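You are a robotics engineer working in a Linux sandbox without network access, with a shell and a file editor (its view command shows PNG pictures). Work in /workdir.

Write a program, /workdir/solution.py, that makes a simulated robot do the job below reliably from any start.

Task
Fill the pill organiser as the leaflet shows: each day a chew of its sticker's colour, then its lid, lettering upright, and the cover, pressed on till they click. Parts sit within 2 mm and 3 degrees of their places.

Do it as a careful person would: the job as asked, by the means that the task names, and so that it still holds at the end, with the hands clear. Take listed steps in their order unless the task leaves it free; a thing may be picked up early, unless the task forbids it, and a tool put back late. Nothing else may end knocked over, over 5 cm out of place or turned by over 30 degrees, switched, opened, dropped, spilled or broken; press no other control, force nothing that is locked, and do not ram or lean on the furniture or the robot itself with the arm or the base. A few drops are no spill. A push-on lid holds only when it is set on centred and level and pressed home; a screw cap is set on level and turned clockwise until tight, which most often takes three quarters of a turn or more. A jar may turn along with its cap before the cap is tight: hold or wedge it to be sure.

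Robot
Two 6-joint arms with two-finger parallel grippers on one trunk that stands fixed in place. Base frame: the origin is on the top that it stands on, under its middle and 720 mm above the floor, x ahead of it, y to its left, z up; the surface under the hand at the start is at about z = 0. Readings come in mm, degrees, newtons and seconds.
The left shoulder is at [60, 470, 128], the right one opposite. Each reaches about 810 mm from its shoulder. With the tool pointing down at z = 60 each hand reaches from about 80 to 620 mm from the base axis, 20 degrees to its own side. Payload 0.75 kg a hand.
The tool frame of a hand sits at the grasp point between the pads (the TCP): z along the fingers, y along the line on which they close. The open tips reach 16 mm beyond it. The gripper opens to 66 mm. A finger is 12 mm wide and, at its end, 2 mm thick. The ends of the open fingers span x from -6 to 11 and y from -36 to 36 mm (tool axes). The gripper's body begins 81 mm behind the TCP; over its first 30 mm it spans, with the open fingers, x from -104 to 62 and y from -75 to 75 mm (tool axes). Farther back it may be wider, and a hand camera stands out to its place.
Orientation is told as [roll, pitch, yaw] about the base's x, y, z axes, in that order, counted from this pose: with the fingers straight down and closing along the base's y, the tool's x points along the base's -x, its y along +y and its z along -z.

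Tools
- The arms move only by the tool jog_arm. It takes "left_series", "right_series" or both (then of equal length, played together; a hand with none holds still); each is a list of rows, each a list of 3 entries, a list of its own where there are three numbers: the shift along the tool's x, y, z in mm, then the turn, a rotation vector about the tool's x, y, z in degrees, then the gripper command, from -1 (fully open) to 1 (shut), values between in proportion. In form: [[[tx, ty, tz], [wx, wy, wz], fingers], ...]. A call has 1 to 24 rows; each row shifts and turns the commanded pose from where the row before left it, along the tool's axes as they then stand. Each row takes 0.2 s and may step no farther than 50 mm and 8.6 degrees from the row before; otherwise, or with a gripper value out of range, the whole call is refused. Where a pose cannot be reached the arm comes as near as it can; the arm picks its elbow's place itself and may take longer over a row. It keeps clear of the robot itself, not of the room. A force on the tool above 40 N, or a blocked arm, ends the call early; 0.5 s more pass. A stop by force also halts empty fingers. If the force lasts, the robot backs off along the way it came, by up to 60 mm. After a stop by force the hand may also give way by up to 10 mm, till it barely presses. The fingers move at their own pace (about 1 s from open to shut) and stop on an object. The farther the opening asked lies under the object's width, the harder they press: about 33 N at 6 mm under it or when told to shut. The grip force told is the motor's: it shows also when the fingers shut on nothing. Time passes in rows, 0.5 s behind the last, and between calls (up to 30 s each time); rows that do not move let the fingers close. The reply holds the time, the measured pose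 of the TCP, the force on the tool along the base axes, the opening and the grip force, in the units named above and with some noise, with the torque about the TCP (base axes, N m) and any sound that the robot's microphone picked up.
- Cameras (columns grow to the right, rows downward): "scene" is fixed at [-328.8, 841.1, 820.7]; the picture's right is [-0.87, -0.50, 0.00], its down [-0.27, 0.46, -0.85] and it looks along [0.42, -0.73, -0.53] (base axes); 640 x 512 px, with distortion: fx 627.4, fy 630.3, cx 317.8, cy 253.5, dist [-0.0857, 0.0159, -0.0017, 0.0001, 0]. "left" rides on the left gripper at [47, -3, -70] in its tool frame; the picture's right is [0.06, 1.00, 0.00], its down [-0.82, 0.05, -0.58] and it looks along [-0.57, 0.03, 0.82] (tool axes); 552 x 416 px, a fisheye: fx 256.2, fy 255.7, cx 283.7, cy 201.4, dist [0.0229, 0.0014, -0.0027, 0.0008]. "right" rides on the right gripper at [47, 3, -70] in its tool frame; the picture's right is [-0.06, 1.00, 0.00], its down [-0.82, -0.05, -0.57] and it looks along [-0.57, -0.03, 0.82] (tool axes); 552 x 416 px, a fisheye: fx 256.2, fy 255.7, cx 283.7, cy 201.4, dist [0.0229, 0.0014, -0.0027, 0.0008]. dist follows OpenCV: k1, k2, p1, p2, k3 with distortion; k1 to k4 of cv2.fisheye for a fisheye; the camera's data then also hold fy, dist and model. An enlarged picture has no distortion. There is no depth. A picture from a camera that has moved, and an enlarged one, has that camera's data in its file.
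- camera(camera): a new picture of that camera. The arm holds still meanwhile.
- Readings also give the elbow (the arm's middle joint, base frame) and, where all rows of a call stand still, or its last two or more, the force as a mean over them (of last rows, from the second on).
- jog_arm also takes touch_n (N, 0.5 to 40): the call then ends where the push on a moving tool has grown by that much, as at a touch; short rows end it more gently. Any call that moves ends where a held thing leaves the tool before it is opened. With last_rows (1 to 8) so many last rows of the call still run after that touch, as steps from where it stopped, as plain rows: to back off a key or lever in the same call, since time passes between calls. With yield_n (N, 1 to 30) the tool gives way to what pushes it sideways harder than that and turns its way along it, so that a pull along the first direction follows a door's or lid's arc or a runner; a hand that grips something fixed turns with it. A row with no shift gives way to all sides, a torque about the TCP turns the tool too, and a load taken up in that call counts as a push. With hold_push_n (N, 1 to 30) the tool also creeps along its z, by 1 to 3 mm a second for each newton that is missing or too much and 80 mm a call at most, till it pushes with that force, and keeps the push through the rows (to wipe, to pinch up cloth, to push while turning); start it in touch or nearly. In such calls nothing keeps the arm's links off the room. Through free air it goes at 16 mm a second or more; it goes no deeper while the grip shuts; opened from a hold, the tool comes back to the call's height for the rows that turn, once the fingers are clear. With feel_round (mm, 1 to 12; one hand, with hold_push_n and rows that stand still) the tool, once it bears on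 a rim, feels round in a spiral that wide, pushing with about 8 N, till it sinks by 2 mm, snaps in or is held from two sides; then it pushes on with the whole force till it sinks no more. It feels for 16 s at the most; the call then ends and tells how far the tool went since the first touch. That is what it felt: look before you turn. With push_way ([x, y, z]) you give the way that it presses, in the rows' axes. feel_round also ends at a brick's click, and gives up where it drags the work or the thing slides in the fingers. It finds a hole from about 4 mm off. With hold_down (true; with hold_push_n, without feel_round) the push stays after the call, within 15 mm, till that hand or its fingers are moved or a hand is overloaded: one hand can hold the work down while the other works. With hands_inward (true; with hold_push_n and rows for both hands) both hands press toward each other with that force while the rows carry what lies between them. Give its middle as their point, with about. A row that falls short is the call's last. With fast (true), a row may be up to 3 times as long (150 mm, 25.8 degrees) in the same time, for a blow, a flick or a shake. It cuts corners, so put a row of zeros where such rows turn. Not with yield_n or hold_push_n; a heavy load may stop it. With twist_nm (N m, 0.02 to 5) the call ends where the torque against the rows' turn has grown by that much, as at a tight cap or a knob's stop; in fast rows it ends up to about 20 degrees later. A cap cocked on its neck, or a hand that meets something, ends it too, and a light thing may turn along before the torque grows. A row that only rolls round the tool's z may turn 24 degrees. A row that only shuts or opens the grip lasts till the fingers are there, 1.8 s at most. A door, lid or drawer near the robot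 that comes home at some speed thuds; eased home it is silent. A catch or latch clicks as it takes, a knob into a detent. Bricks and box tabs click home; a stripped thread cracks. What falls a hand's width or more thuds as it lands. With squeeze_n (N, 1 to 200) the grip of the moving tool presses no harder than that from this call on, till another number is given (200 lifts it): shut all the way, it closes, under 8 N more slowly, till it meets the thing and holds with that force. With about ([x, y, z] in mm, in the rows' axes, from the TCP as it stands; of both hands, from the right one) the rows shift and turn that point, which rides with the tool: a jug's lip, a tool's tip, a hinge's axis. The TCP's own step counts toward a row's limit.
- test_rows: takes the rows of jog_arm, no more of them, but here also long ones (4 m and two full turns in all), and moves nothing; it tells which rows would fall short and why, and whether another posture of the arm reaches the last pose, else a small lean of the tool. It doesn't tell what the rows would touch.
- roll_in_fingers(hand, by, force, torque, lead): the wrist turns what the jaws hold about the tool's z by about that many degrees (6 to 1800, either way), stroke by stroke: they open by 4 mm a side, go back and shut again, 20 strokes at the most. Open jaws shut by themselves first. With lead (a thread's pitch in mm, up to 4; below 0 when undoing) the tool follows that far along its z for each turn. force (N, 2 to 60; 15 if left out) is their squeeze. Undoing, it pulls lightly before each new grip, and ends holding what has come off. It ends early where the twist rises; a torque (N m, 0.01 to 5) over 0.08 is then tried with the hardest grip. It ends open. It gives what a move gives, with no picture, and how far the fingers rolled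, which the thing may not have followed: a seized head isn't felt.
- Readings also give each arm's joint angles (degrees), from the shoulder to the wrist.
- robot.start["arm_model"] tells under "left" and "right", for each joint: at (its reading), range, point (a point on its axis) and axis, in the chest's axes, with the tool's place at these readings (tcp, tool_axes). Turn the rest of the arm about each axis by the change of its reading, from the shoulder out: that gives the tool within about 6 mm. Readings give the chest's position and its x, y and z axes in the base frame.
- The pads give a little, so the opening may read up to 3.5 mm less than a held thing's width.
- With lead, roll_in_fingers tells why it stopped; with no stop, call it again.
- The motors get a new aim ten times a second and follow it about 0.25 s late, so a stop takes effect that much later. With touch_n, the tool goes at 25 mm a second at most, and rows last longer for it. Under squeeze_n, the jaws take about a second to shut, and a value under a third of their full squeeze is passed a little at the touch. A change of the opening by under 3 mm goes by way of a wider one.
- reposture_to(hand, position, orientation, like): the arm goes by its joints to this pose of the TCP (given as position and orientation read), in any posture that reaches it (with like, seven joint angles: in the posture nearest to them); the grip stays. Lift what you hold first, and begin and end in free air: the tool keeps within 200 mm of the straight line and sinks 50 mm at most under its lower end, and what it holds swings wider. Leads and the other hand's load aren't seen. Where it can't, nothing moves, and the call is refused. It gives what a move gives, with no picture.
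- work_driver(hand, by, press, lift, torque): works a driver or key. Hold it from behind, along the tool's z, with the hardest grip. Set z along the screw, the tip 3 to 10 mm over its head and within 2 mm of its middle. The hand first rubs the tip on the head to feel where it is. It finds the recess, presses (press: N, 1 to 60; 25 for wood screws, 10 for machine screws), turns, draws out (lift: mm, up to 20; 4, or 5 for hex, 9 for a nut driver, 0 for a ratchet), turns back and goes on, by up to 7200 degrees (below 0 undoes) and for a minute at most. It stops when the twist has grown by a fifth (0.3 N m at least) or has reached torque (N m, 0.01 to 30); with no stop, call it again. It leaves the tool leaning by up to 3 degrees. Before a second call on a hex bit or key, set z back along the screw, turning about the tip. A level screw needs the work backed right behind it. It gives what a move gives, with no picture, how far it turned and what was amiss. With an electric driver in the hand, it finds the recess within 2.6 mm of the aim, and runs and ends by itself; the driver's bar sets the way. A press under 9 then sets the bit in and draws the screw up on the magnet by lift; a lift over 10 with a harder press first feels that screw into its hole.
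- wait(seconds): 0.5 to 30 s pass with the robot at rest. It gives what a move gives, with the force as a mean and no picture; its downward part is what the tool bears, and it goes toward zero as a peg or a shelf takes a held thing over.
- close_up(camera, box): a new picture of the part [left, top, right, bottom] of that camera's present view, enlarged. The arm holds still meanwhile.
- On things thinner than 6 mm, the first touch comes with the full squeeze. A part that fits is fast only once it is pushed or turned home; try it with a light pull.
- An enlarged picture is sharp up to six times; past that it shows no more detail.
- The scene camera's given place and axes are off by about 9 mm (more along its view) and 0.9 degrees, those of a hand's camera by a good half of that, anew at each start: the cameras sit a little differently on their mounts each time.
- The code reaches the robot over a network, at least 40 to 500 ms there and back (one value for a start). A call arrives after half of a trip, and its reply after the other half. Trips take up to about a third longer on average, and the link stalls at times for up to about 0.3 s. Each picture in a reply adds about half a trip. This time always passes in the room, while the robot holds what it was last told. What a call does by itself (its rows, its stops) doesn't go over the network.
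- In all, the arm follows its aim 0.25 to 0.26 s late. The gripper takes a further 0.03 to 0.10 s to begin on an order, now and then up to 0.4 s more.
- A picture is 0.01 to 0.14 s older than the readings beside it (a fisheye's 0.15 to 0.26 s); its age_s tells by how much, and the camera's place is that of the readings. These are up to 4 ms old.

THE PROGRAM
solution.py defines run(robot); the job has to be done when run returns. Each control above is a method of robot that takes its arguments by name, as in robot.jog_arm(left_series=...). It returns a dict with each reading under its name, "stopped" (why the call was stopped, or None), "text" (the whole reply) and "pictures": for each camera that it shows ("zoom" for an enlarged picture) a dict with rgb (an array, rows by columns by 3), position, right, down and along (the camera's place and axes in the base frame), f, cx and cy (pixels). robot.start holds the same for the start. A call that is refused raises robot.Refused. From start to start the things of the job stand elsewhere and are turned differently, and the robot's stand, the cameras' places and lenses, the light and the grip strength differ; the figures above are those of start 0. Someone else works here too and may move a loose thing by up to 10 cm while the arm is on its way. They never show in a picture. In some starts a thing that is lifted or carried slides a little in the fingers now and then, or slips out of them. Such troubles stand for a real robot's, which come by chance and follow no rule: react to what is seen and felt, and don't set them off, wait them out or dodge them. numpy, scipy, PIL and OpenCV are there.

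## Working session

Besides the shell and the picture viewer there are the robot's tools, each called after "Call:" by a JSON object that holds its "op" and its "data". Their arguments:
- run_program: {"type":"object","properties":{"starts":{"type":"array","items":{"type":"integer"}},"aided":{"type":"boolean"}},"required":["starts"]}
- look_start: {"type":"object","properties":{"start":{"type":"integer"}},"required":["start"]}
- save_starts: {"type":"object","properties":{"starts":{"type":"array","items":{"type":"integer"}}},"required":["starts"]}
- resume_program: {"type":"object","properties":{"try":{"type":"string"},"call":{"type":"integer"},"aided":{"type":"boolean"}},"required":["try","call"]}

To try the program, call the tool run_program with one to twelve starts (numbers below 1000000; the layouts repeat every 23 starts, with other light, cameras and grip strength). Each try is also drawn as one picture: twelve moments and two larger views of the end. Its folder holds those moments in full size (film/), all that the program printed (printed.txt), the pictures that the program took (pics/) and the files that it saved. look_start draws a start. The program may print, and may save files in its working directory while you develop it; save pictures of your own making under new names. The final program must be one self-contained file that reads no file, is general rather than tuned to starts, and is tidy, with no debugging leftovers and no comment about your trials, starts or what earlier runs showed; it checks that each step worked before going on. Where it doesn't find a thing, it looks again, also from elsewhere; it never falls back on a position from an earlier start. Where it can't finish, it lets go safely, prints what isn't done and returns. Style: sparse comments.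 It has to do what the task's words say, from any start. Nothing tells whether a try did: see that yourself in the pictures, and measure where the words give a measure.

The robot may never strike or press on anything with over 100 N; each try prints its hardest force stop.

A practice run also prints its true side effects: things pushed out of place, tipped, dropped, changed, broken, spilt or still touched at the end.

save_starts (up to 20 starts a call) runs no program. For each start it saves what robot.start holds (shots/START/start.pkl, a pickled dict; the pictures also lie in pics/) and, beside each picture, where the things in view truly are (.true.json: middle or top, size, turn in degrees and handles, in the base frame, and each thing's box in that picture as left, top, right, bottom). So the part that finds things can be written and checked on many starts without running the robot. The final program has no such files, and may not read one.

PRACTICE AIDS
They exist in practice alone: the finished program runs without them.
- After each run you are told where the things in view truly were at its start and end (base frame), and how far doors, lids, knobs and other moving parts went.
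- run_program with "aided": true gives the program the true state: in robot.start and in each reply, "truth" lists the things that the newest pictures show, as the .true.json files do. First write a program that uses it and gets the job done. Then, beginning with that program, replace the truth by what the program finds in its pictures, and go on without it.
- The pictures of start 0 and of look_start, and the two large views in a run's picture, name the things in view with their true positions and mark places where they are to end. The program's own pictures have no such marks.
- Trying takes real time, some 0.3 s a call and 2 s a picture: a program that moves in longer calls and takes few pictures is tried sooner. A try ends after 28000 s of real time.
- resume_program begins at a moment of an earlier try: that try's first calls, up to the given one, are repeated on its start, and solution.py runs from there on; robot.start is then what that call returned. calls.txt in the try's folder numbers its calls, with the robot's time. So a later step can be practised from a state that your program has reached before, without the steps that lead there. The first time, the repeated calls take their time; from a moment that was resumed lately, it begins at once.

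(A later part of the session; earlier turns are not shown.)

Call:
{"op": "run_program", "data": {"starts": [24,25,27,28,29,35]}}

```text
start 24: the program ran to its end; ended at 1602 s after 967 calls; force stops 0; side effects: none; picture: runs/024_start24/film.png
truly, at the start (base frame, mm): calcium chew middle [414.0, 141.0, 7.0], turned 129.0 degrees; iron chew middle [479.0, 79.0, 7.0], turned -35.0 degrees; calcium chew middle [250.0, 106.0, 7.0], turned 116.0 degrees; zinc chew middle [328.0, 137.0, 7.0], turned -13.0 degrees; iron chew middle [298.0, 90.0, 7.0], turned 137.0 degrees; calcium chew middle [164.0, 64.0, 7.0], turned -97.0 degrees; zinc chew middle [283.0, 249.0, 7.0], turned -161.0 degrees; monday lid middle [516.0, -401.0, 8.0], turned 30.0 degrees; tuesday lid middle [203.0, -277.0, 8.0], turned 90.0 degrees; wednesday lid middle [403.0, -488.0, 8.0], turned -127.0 degrees; thursday lid middle [366.0, -322.0, 8.0], turned 23.0 degrees; friday lid middle [122.0, -92.0, 8.0], turned -55.0 degrees; saturday lid middle [264.0, -370.0, 8.0], turned -128.0 degrees; sunday lid middle [188.0, -446.0, 8.0], turned -122.0 degrees; organiser cover middle [463.0, -138.0, 13.0], turned -82.0 degrees; pill organiser middle [318.0, -90.0, 20.0], turned -90.0 degrees
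truly, at the end (base frame, mm): zinc chew middle [332.0, -197.0, 16.0], turned -90.0 degrees; monday lid middle [331.0, 19.0, 37.0], turned -90.0 degrees; tuesday lid middle [331.0, -17.0, 37.0], turned -90.0 degrees; wednesday lid middle [331.0, -53.0, 37.0], turned -90.0 degrees; thursday lid middle [331.0, -89.0, 37.0], turned -90.0 degrees; friday lid middle [331.0, -125.0, 37.0], turned -90.0 degrees; saturday lid middle [331.0, -160.0, 38.0], turned -90.0 degrees; sunday lid middle [331.0, -197.0, 37.0], turned -90.0 degrees; organiser cover middle [331.0, -89.0, 36.0], turned 90.0 degrees; price ticket middle [230.0, 392.0, 29.0], turned -90.0 degrees; price ticket middle [230.0, 480.0, 29.0], turned -90.0 degrees; lane divider middle [377.0, 443.0, 30.0], turned -90.0 degrees; lane divider middle [377.0, 407.0, 30.0], turned -90.0 degrees; lane divider middle [377.0, 479.0, 30.0], turned -90.0 degrees; lane divider middle [377.0, 371.0, 30.0], turned -90.0 degrees; ticket holder middle [230.0, 392.0, 8.0], turned -90.0 degrees
[411] the pink chew was missed
[497] the pink chew was missed
[565] the pink chew was missed
[651] the organiser is not seen well enough
c0:0.6/0.1 c1:0.6/0.0 c2:0.8/0.6 c3:0.2/0.1 c4:2.4/0.3 c4:2.1/0.5 c4:0.7/0.1 c5:0.7/1.0 c6:0.7/0.5 left 0 calls 968 clock 1601.6 real 2575 MB 597

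start 25: the program ran to its end; ended at 769 s after 472 calls; force stops 0; side effects: none; picture: runs/024_start25/film.png
truly, at the start (base frame, mm): calcium chew middle [246.0, 137.0, 7.0], turned -3.0 degrees; iron chew middle [294.0, 158.0, 7.0], turned -96.0 degrees; calcium chew middle [308.0, 197.0, 7.0], turned 26.0 degrees; zinc chew middle [339.0, 330.0, 7.0], turned 6.0 degrees; iron chew middle [236.0, -122.0, 7.0], turned -12.0 degrees; calcium chew middle [514.0, -148.0, 7.0], turned -178.0 degrees; zinc chew middle [185.0, 18.0, 7.0], turned -40.0 degrees; monday lid middle [367.0, -299.0, 8.0], turned 111.0 degrees; tuesday lid middle [402.0, -482.0, 8.0], turned 71.0 degrees; wednesday lid middle [455.0, -291.0, 8.0], turned -171.0 degrees; thursday lid middle [352.0, -405.0, 8.0], turned -37.0 degrees; friday lid middle [120.0, -287.0, 8.0], turned -179.0 degrees; saturday lid middle [186.0, -157.0, 8.0], turned -91.0 degrees; sunday lid middle [90.0, -170.0, 8.0], turned -12.0 degrees; organiser cover middle [426.0, -88.0, 13.0], turned -91.0 degrees; pill organiser middle [318.0, -40.0, 20.0], turned -90.0 degrees
truly, at the end (base frame, mm): zinc chew middle [331.0, -39.0, 16.0], turned 180.0 degrees; iron chew middle [331.0, -75.0, 16.0], turned 90.0 degrees; monday lid middle [331.0, 68.0, 38.0], turned -90.0 degrees; tuesday lid middle [331.0, 32.0, 37.0], turned -89.0 degrees; wednesday lid middle [331.0, -4.0, 37.0], turned -90.0 degrees; thursday lid middle [331.0, -40.0, 37.0], turned -90.0 degrees; friday lid middle [331.0, -76.0, 37.0], turned -90.0 degrees; saturday lid middle [331.0, -112.0, 37.0], turned -90.0 degrees; sunday lid middle [331.0, -148.0, 37.0], turned -90.0 degrees; organiser cover middle [331.0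, -40.0, 36.0], turned 90.0 degrees; price ticket middle [230.0, 442.0, 29.0], turned -90.0 degrees; lane divider middle [377.0, 421.0, 30.0], turned -90.0 degrees; lane divider middle [377.0, 457.0, 30.0], turned -90.0 degrees; price ticket middle [230.0, 354.0, 29.0], turned -90.0 degrees; lane divider middle [377.0, 493.0, 30.0], turned -90.0 degrees; ticket holder middle [230.0, 442.0, 8.0], turned -90.0 degrees
c0:0.3/0.2 c1:1.1/0.4 c2:0.4/0.2 c3:0.7/0.0 c4:0.2/0.3 c5:0.1/0.7 c6:0.6/0.5 left 0 calls 473 clock 769.1 real 1367 MB 441

start 27: the program ran to its end; ended at 1224 s after 698 calls; force stops 0; side effects: none; picture: runs/024_start27/film.png
truly, at the start (base frame, mm): calcium chew middle [514.0, -114.0, 7.0], turned 87.0 degrees; iron chew middle [329.0, 243.0, 7.0], turned 84.0 degrees; calcium chew middle [133.0, 218.0, 7.0], turned 46.0 degrees; zinc chew middle [98.0, 8.0, 7.0], turned 39.0 degrees; iron chew middle [516.0, 91.0, 7.0], turned 157.0 degrees; calcium chew middle [362.0, 113.0, 7.0], turned -111.0 degrees; zinc chew middle [373.0, 232.0, 7.0], turned 35.0 degrees; monday lid middle [313.0, -415.0, 8.0], turned 71.0 degrees; tuesday lid middle [57.0, -342.0, 8.0], turned -156.0 degrees; wednesday lid middle [464.0, -286.0, 8.0], turned 86.0 degrees; thursday lid middle [427.0, -473.0, 8.0], turned 118.0 degrees; friday lid middle [210.0, -48.0, 8.0], turned -156.0 degrees; saturday lid middle [345.0, -299.0, 8.0], turned -173.0 degrees; sunday lid middle [191.0, -310.0, 8.0], turned -132.0 degrees; organiser cover middle [435.0, -68.0, 13.0], turned -84.0 degrees; pill organiser middle [318.0, -90.0, 20.0], turned -90.0 degrees
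truly, at the end (base frame, mm): calcium chew middle [329.0, -161.0, 16.0], turned 0.0 degrees; zinc chew middle [330.0, -88.0, 16.0], turned -180.0 degrees; iron chew middle [330.0, -125.0, 16.0], turned -90.0 degrees; zinc chew middle [330.0, -195.0, 16.0], turned 89.0 degrees; monday lid middle [329.0, 19.0, 37.0], turned -90.0 degrees; tuesday lid middle [329.0, -17.0, 37.0], turned -90.0 degrees; wednesday lid middle [329.0, -53.0, 37.0], turned -90.0 degrees; thursday lid middle [330.0, -89.0, 37.0], turned -90.0 degrees; friday lid middle [330.0, -125.0, 37.0], turned -90.0 degrees; saturday lid middle [330.0, -161.0, 37.0], turned -90.0 degrees; sunday lid middle [330.0, -197.0, 37.0], turned -90.0 degrees; organiser cover middle [330.0, -89.0, 35.0], turned -90.0 degrees; price ticket middle [230.0, 392.0, 29.0], turned -90.0 degrees; lane divider middle [377.0, 407.0, 30.0], turned -90.0 degrees; lane divider middle [377.0, 443.0, 30.0], turned -90.0 degrees; price ticket middle [230.0, 480.0, 29.0], turned -90.0 degrees
[368] the Tuesday lid has shifted in the fingers
[614] the organiser is not seen well enough
c0:0.5/0.3 c1:1.5/0.5 c2:0.3/0.5 c3:0.5/0.4 c4:0.2/0.2 c5:0.6/0.3 c6:1.3/1.1 left 0 calls 699 clock 1223.9 real 2139 MB 550

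start 28: the program ran to its end; ended at 1029 s after 633 calls; force stops 0; side effects: none; picture: runs/024_start28/film.png
truly, at the start (base frame, mm): calcium chew middle [250.0, 147.0, 7.0], turned -35.0 degrees; iron chew middle [162.0, 39.0, 7.0], turned 28.0 degrees; calcium chew middle [350.0, 143.0, 7.0], turned -3.0 degrees; zinc chew middle [331.0, 233.0, 7.0], turned 1.0 degrees; iron chew middle [141.0, 102.0, 7.0], turned -106.0 degrees; calcium chew middle [251.0, -161.0, 7.0], turned -175.0 degrees; zinc chew middle [385.0, 41.0, 7.0], turned 74.0 degrees; monday lid middle [410.0, -471.0, 8.0], turned -52.0 degrees; tuesday lid middle [406.0, -537.0, 8.0], turned -92.0 degrees; wednesday lid middle [429.0, -182.0, 8.0], turned 92.0 degrees; thursday lid middle [441.0, -120.0, 8.0], turned -81.0 degrees; friday lid middle [274.0, -377.0, 8.0], turned 103.0 degrees; saturday lid middle [318.0, -448.0, 8.0], turned 35.0 degrees; sunday lid middle [440.0, -244.0, 8.0], turned 99.0 degrees; organiser cover middle [161.0, -140.0, 13.0], turned 91.0 degrees; pill organiser middle [318.0, -140.0, 20.0], turned -90.0 degrees
truly, at the end (base frame, mm): monday lid middle [329.0, -31.0, 37.0], turned -90.0 degrees; tuesday lid middle [330.0, -67.0, 37.0], turned -90.0 degrees; wednesday lid middle [330.0, -103.0, 37.0], turned -90.0 degrees; thursday lid middle [330.0, -139.0, 37.0], turned -90.0 degrees; friday lid middle [330.0, -175.0, 37.0], turned -90.0 degrees; saturday lid middle [330.0, -211.0, 37.0], turned -90.0 degrees; sunday lid middle [330.0, -247.0, 37.0], turned -90.0 degrees; organiser cover middle [330.0, -139.0, 35.0], turned 90.0 degrees; price ticket middle [230.0, 430.0, 29.0], turned -90.0 degrees; lane divider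 middle [377.0, 429.0, 30.0], turned -90.0 degrees; lane divider middle [377.0, 393.0, 30.0], turned -90.0 degrees; price ticket middle [230.0, 342.0, 29.0], turned -90.0 degrees; lane divider middle [377.0, 357.0, 30.0], turned -90.0 degrees; lane divider middle [377.0, 321.0, 30.0], turned -90.0 degrees; divider holder middle [377.0, 375.0, 10.0], turned -90.0 degrees; ticket holder middle [230.0, 342.0, 8.0], turned -90.0 degrees
[541] the Sunday lid was missed
c0:0.6/0.0 c1:0.3/0.6 c2:1.0/0.1 c3:0.8/0.3 c4:0.6/0.4 c5:0.9/0.3 c6:0.3/0.1 left 0 calls 634 clock 1028.5 real 1698 MB 532

start 29: the program ran to its end; ended at 604 s after 361 calls; force stops 0; side effects: none; picture: runs/024_start29/film.png
truly, at the start (base frame, mm): calcium chew middle [388.0, 91.0, 7.0], turned 165.0 degrees; iron chew middle [144.0, -17.0, 7.0], turned 88.0 degrees; calcium chew middle [463.0, 87.0, 7.0], turned 34.0 degrees; zinc chew middle [166.0, 263.0, 7.0], turned 71.0 degrees; iron chew middle [325.0, 134.0, 7.0], turned 43.0 degrees; calcium chew middle [421.0, 130.0, 7.0], turned 47.0 degrees; zinc chew middle [415.0, 174.0, 7.0], turned 154.0 degrees; monday lid middle [55.0, -215.0, 8.0], turned -59.0 degrees; tuesday lid middle [386.0, -530.0, 8.0], turned -49.0 degrees; wednesday lid middle [196.0, -103.0, 8.0], turned 176.0 degrees; thursday lid middle [354.0, -258.0, 8.0], turned 110.0 degrees; friday lid middle [294.0, -366.0, 8.0], turned 21.0 degrees; saturday lid middle [563.0, -359.0, 8.0], turned 1.0 degrees; sunday lid middle [193.0, -198.0, 8.0], turned -150.0 degrees; organiser cover middle [448.0, -83.0, 13.0], turned -90.0 degrees; pill organiser middle [318.0, -90.0, 20.0], turned -90.0 degrees
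truly, at the end (base frame, mm): calcium chew middle [331.0, -53.0, 16.0], turned -180.0 degrees; iron chew middle [144.0, -17.0, 7.0], turned 88.0 degrees; calcium chew middle [463.0, 87.0, 7.0], turned 34.0 degrees; zinc chew middle [166.0, 263.0, 7.0], turned 71.0 degrees; iron chew middle [330.0, -17.0, 16.0], turned 91.0 degrees; calcium chew middle [329.0, 19.0, 16.0], turned 90.0 degrees; zinc chew middle [329.0, -89.0, 16.0], turned -179.0 degrees; monday lid middle [55.0, -215.0, 8.0], turned -59.0 degrees; tuesday lid middle [386.0, -530.0, 8.0], turned -49.0 degrees; wednesday lid middle [196.0, -103.0, 8.0], turned 176.0 degrees; thursday lid middle [354.0, -258.0, 8.0], turned 110.0 degrees; friday lid middle [294.0, -366.0, 8.0], turned 21.0 degrees; sunday lid middle [193.0, -198.0, 8.0], turned -150.0 degrees; organiser cover middle [448.0, -83.0, 13.0], turned -90.0 degrees; pill organiser middle [318.0, -89.0, 20.0], turned -90.0 degrees; price ticket middle [230.0, 392.0, 29.0], turned -90.0 degrees
[201] the brown chew was missed
[216] the brown chew was missed
[234] the brown chew was missed
[250] the brown chew was missed
[305] the brown chew was missed
[361] the brown chew was missed
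   try: _run(R)
         ~~~~^^^
  File "solution.py", line 1606, in run
    job.work()
    ~~~~~~~~^^
  File "solution.py", line 1597, in work
    self.recover()
    ~~~~~~~~~~~~^^
  File "solution.py", line 1680, in _recover
    if NREC[0]>MAXREC: raise KeyboardInterrupt('too many troubles')
                       ^^^^^^^^^^^^^^^^^^^^^^^^^^^^^^^^^^^^^^^^^^^^
KeyboardInterrupt: too many troubles

c0:0.9/0.4 c1:0.5/0.0 c2:1.0/0.1 c3:1.0/0.8 left 11 calls 362 clock 603.7 real 1023 MB 508

start 35: the program ran to its end; ended at 766 s after 488 calls; force stops 0; side effects: week lid tuesday is still touched; picture: runs/024_start35/film.png
truly, at the start (base frame, mm): calcium chew middle [485.0, -35.0, 7.0], turned -35.0 degrees; iron chew middle [231.0, -191.0, 7.0], turned -112.0 degrees; calcium chew middle [479.0, 150.0, 7.0], turned 156.0 degrees; zinc chew middle [259.0, 152.0, 7.0], turned 116.0 degrees; iron chew middle [392.0, 125.0, 7.0], turned 86.0 degrees; calcium chew middle [186.0, 159.0, 7.0], turned -52.0 degrees; zinc chew middle [178.0, -117.0, 7.0], turned -145.0 degrees; monday lid middle [354.0, -439.0, 8.0], turned 15.0 degrees; tuesday lid middle [193.0, -461.0, 8.0], turned -69.0 degrees; wednesday lid middle [48.0, -275.0, 8.0], turned -40.0 degrees; thursday lid middle [195.0, -369.0, 8.0], turned 37.0 degrees; friday lid middle [411.0, -392.0, 8.0], turned -1.0 degrees; saturday lid middle [395.0, -305.0, 8.0], turned -14.0 degrees; sunday lid middle [164.0, -258.0, 8.0], turned -28.0 degrees; organiser cover middle [424.0, -82.0, 13.0], turned -90.0 degrees; pill organiser middle [318.0, -90.0, 20.0], turned -90.0 degrees
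truly, at the end (base frame, mm): calcium chew middle [329.0, -161.0, 16.0], turned -179.0 degrees; iron chew middle [329.0, -126.0, 16.0], turned -90.0 degrees; calcium chew middle [329.0, -53.0, 16.0], turned 180.0 degrees; zinc chew middle [329.0, -196.0, 16.0], turned 0.0 degrees; iron chew middle [329.0, -16.0, 16.0], turned -90.0 degrees; calcium chew middle [329.0, 19.0, 16.0], turned 90.0 degrees; zinc chew middle [329.0, -90.0, 16.0], turned -90.0 degrees; monday lid middle [329.0, 19.0, 37.0], turned -90.0 degrees; tuesday lid middle [301.0, -418.0, 224.0], turned -90.0 degrees; wednesday lid middle [48.0, -275.0, 8.0], turned -40.0 degrees; thursday lid middle [195.0, -369.0, 8.0], turned 37.0 degrees; friday lid middle [411.0, -392.0, 8.0], turned -1.0 degrees; saturday lid middle [395.0, -305.0, 8.0], turned -14.0 degrees; sunday lid middle [164.0, -258.0, 8.0], turned -28.0 degrees; organiser cover middle [423.0, -82.0, 13.0], turned -90.0 degrees; price ticket middle [230.0, 392.0, 29.0], turned -90.0 degrees
[401] the Monday lid was missed
[484] the Tuesday lid has shifted in the fingers
[486] Stopped: the Tuesday lid has shifted in the fingers
c0:0.4/0.4 c1:0.4/0.4 c2:0.5/0.7 c3:0.6/0.1 c4:0.9/0.6 c5:0.5/0.7 c6:0.7/0.5 left 7 calls 489 clock 765.9 real 1349 MB 508
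```

```bash
cd /workdir; wc -l src/*.py; cat src/10_geom.py src/20_shapes.py
```

```text
   98 src/10_geom.py
  188 src/20_shapes.py
  184 src/30_eye.py
  208 src/35_find.py
  288 src/40_arm.py
   65 src/50_world.py
   62 src/55_table.py
   91 src/57_plan.py
  426 src/60_job.py
 1610 total
"""Fills the weekly pill organiser: a chew for each day, the seven lids, then the clear cover.

Lengths are in mm, angles in radians, poses are 4 x 4 matrices. Every part is found with the hand
cameras and placed by comparing it with the organiser in one and the same picture.
"""
import itertools

import cv2
import numpy as np
from scipy import ndimage
from scipy.spatial.transform import Rotation

DEG = np.pi / 180
DOWN = np.diag([-1.0, 1.0, -1.0])
DAYS = ["Monday", "Tuesday", "Wednesday", "Thursday", "Friday", "Saturday", "Sunday"]


class Trouble(Exception):
    """A step did not work out."""


class Stop(Trouble):
    """The robot ended a move early."""


class Impasse(Exception):
    """The job cannot be taken further."""


# ---------------------------------------------------------------- poses

def turn(vector):
    return cv2.Rodrigues(np.array(vector, float))[0]


def pose(place=(0, 0, 0), axes=None):
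    T = np.eye(4)
    T[:3, 3] = place
    if axes is not None:
        T[:3, :3] = axes
    return T


def flat(x, y, z=0.0, yaw=0.0):
    return pose((x, y, z), turn((0, 0, yaw)))


def inv(T):
    return pose(-T[:3, :3].T @ T[:3, 3], T[:3, :3].T)


def apply(T, points):
    return np.asarray(points, float) @ T[:3, :3].T + T[:3, 3]


def step(v):
    return pose(v[:3], turn(v[3:]))


def unstep(T):
    return np.r_[T[:3, 3], Rotation.from_matrix(T[:3, :3]).as_rotvec()]


def raised(T, height):
    return pose((0, 0, height)) @ T


def heading(T):
    return np.arctan2(T[1, 0] - T[0, 1], T[0, 0] + T[1, 1])


def levelled(T):
    return flat(*T[:3, 3], heading(T))


def wrap(angle, period=2 * np.pi):
    return (angle + period / 2) % period - period / 2


def apart(a, b):
    """The level distance and the turn between two poses."""
    return np.linalg.norm((a - b)[:2, 3]), abs(wrap(heading(a) - heading(b)))


def unit(v):
    return v / (np.linalg.norm(v, axis=-1, keepdims=True) + 1e-12)


def square_up(axes):
    u, _, v = np.linalg.svd(np.array(axes, float).T)
    return u @ v


def spread(shift, angle):
    """Standard deviations of a pose, given in mm and degrees."""
    return np.r_[np.broadcast_to(shift, 3), np.broadcast_to(angle, 3) * DEG]


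# ---------------------------------------------------------------- shapes
# An edge point is a row of: place (3), tangent (3), outward normal (3), sign of the outward step
# in brightness, weight, channel. A solid is six planes (outward normal, distance).

BRIGHT, TINT = 0, 1
TIP = np.array([4.2, 0.0, 16.0])
CELL_X, PITCH, FLOOR, RIM, SHOULDER = 12.0, 36.0, 9.0, 35.0, 23.0
CHEW_TOP, PLUG, LID_TOP, COVER_TOP = 14.0, 6.0, 15.0, 25.0
BAR = (9.1, -20.7, -17.6, 15.4)


def cell_y(day):
    return (3 - day) * PITCH


def sticker(day):
    return np.array([-29.6, cell_y(day) - 11.5, 17.0])


def block(x0, x1, y0, y1, z0, z1):
    return np.c_[np.vstack([np.eye(3), -np.eye(3)]), [x1, y1, z1, -x0, -y0, -z0]][None]


def carried(T, solids, grow=0.0):
    normal = solids[..., :3] @ T[:3, :3].T
    return np.concatenate([normal, (solids[..., 3] + normal @ T[:3, 3] + grow)[..., None]], -1)


def hidden(points, eye, solids):
    found = np.zeros(len(points), bool)
    for solid in solids:
        way, room = (eye - points) @ solid[:, :3].T, solid[:, 3] - points @ solid[:, :3].T
        at = room / np.where(np.abs(way) < 1e-9, 1e-9, way)
        found |= np.where(way >= -1e-9, at, 1).min(1).clip(None, 1) > np.where(way < -1e-9, at, 0).max(1).clip(0)
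    return found


def line(a, b, out, gap, trim=1.5):
    a, b = np.array(a, float), np.array(b, float)
    length = np.linalg.norm(b - a)
    along = (b - a) / length
    at = np.linspace(trim, length - trim, max(2, int(length / gap)))
    return np.c_[a + at[:, None] * along, np.tile(np.r_[along, out], (len(at), 1))]


def frame(x0, x1, y0, y1, z, gap, trim=1.5):
    return np.vstack([line((x0, y0, z), (x1, y0, z), (0, -1, 0), gap, trim),
                      line((x1, y0, z), (x1, y1, z), (1, 0, 0), gap, trim),
                      line((x0, y1, z), (x1, y1, z), (0, 1, 0), gap, trim),
                      line((x0, y0, z), (x0, y1, z), (-1, 0, 0), gap, trim)])


def tagged(edges, sign, weight=1.0, channel=BRIGHT):
    return np.c_[edges, np.tile([sign, weight, channel], (len(edges), 1))]


def facing_away(edges, eye):
    return edges[((eye - edges[:, :3]) * edges[:, 6:9]).sum(1) < 0]


def outline(half, z0, z1, radius, eye, gap):
    """The silhouette of a box with rounded edges, as seen from the eye."""
    core = np.r_[half, (z1 - z0) / 2] - radius
    middle = np.array([0, 0, (z0 + z1) / 2])
    found = [np.zeros((0, 9))]
    for k, a, b in itertools.product(range(3), (1, -1), (1, -1)):
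        along, one, two = np.eye(3)[k], a * np.eye(3)[k - 1], b * np.eye(3)[k - 2]
        corner = middle + (one + two) * core
        view = eye - corner
        view -= along * (view @ along)
        side, sine = unit(np.cross(along, view)), radius / np.linalg.norm(view)
        for way in (side, -side):
            out = way * np.sqrt(1 - sine ** 2) + unit(view) * sine
            if out @ one >= 0 and out @ two >= 0:
                at = corner + radius * out
                found.append(line(at - along * core, at + along * core, out, gap, 0.5))
    return np.vstack(found)


def finger_edges(gap):
    found = []
    for side in (1, -1):
        mirror, y = np.array([1, side, 1]), gap / 2 - 0.1
        for start, way, length, out in (((9.2, y + 1.7, 16), (0.2, 0.444, -1), 38, (1, 0, 0)),
                                        ((9.2, y, 16), (-1, 0, 0), 10, (0, -1, 0)),
                                        ((-0.8, y, 16), (-0.358, 0.1, -1), 48, (0, -1, 0))):
            a = np.array(start) * mirror
            found.append(line(a, a + length * np.array(way) * mirror, np.array(out) * mirror, 1.5))
    return tagged(np.vstack(found), 1)


def finger_solids(gap):
    y = gap / 2
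    planes = np.array([(1, 0, 0.2, 12.4), (-1, 0, 0.358, 6.5), (0, 1, 0.444, y + 8.8),
                       (0, -1, -0.1, -y - 1.6), (0, 0, 1, 16), (0, 0, -1, 40)])
    planes /= np.linalg.norm(planes[:, :3], axis=1)[:, None]
    one = np.vstack([planes[None], block(-28, 29, y + 5, y + 26, -85, -34)])
    return np.vstack([one, one * [1, -1, 1, 1]])


ORGANISER = np.vstack([block(-47, 47, -139, 139, 0, 15), block(-16, 40, -132, 132, 0, SHOULDER),
                       block(-12, 36, -128, 128, 0, RIM)])


def cell_walls(day):
    y = cell_y(day)
    return np.vstack([block(-12, -8, y - 20, y + 20, 0, RIM), block(32, 36, y - 20, y + 20, 0, RIM),
                      block(-12, 36, y - 20, y - 16, 0, RIM), block(-12, 36, y + 16, y + 20, 0, RIM)])


def hand_points(opening):
    fingers = [(x, side * (opening / 2 + out), 16 - up) for side in (1, -1) for up in (0, 6, 14, 28, 48)
               for x in (-0.8 - 0.358 * up, 4.2, 9.2 + 0.2 * up) for out in (0, 1.7 + 0.444 * up)]
    body = list(itertools.product((-104, -50, 10, 62), (-75, -25, 25, 75), (-81, -120)))
    return np.array(fingers + body + [(70, -20, -55), (70, 20, -55)])


def organiser_edges(eye):
    angle = np.arange(20) * np.pi / 10
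    ring = np.c_[np.cos(angle), np.sin(angle), 0 * angle]
    found, gap = [], np.clip(eye[2] / 110, 1.2, 2.5)
    for day in range(7):
        found.append(tagged(frame(-8, 32, cell_y(day) - 16, cell_y(day) + 16, RIM, gap), 1))
        found.append(tagged(np.c_[sticker(day) + 4.72 * ring, np.cross([0, 0, 1], ring), ring], 1))
    strip, shoulder = frame(-40, -16, -132, 132, 16, 3), frame(-16, 40, -132, 132, SHOULDER, 3)
    found += [tagged(frame(-12, 36, -128, 128, RIM, gap), -1, 0.4),
              tagged(facing_away(strip[strip[:, 6] < 1], eye), -1, 0.5),
              tagged(facing_away(shoulder[shoulder[:, 6] > -1], eye), -1, 0.5),
              tagged(facing_away(frame(-47, 47, -139, 139, 15, 4), eye), 1, 0.2)]
    edges = np.vstack(found)
    return edges[~hidden(edges[:, :3], eye, carried(np.eye(4), ORGANISER, -0.1))]


def chew_edges(eye):
    rim = outline((9.07, 9.07), 0, CHEW_TOP, 2.0, eye, 0.6)
    edges = tagged(rim, -1, 1, TINT)
    edges[edges[:, 2] < 2, 10] = 0.4
    return edges


def lid_edges(eye):
    cap = outline((17, 24), PLUG, LID_TOP, 1.2, eye, 1.0)
    near = frame(-16.4, 16.4, -23.4, 23.4, LID_TOP - 0.2, 1.0, 2.5)
    near = near[((eye - near[:, :3]) * near[:, 6:9]).sum(1) > 0]
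    bar = frame(-BAR[0], BAR[0], BAR[1], BAR[2], BAR[3], 0.8, 0.6)
    return np.vstack([tagged(cap[cap[:, 2] > PLUG + 1.3], -1, 1, TINT), tagged(near, -1, 0.15), tagged(bar, 1, 0.8, TINT)])


def cover_edges(eye):
    edges = tagged(outline((132, 28), 0, COVER_TOP, 0.5, eye, 1.5), -1, 1, TINT)
    edges[edges[:, 2] < 2, 10] = 0.4
    return edges


def corners(half, top, margin=0.0):
    return np.array(list(itertools.product((-1, 1), (-1, 1), (0, 1)))) * [half[0] + margin, half[1] + margin, top]


def patch(x, y, z, count=9):
    return np.array(list(itertools.product(np.linspace(*x, count), np.linspace(*y, count), [z])))


class Kind:
    """A sort of part, standing on z = 0 of its frame. To seat it, the fingers close along its y."""

    def __init__(self, name, half, top, solid, edges, turns, hues, rest, depth, squeeze, lean):
        self.name, self.half, self.top, self.solid, self.edges = name, np.array(half), top, solid, edges
        self.turns, self.hues, self.rest, self.pivot = turns, hues, rest, np.array([0, 0, top - 2])
        self.depth, self.squeeze, self.lean = depth, squeeze, lean

    def alike(self, place):
        return [place @ flat(0, 0, 0, 2 * np.pi * k / self.turns) for k in range(self.turns)]

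    def seat(self, day):
        return flat(CELL_X, cell_y(day), self.rest, -np.pi / 2)


CHEW = Kind("chew", (9, 9), CHEW_TOP, block(-9, 9, -9, 9, 0, CHEW_TOP), chew_edges, turns=4,
            hues={"pink": 340, "brown": 17, "green": 103},
            rest=FLOOR, depth=3.6, squeeze=5, lean=(0, 8))
LID = Kind("lid", (17, 24), LID_TOP,
           np.vstack([block(-17, 17, -24, 24, PLUG, LID_TOP), block(-15.6, 15.6, -19.6, 19.6, 0, PLUG)]),
           lid_edges, turns=1, hues=dict(zip(DAYS, (2, 25, 51, 126, 181, 222, 273))),
           rest=RIM - PLUG, depth=5.5, squeeze=25, lean=(-15, 22))
COVER = Kind("cover", (132, 28), COVER_TOP, block(-132, 132, -28, 28, 0, COVER_TOP), cover_edges, turns=2, hues={},
             rest=SHOULDER, depth=12, squeeze=30, lean=(-30, 30))
```

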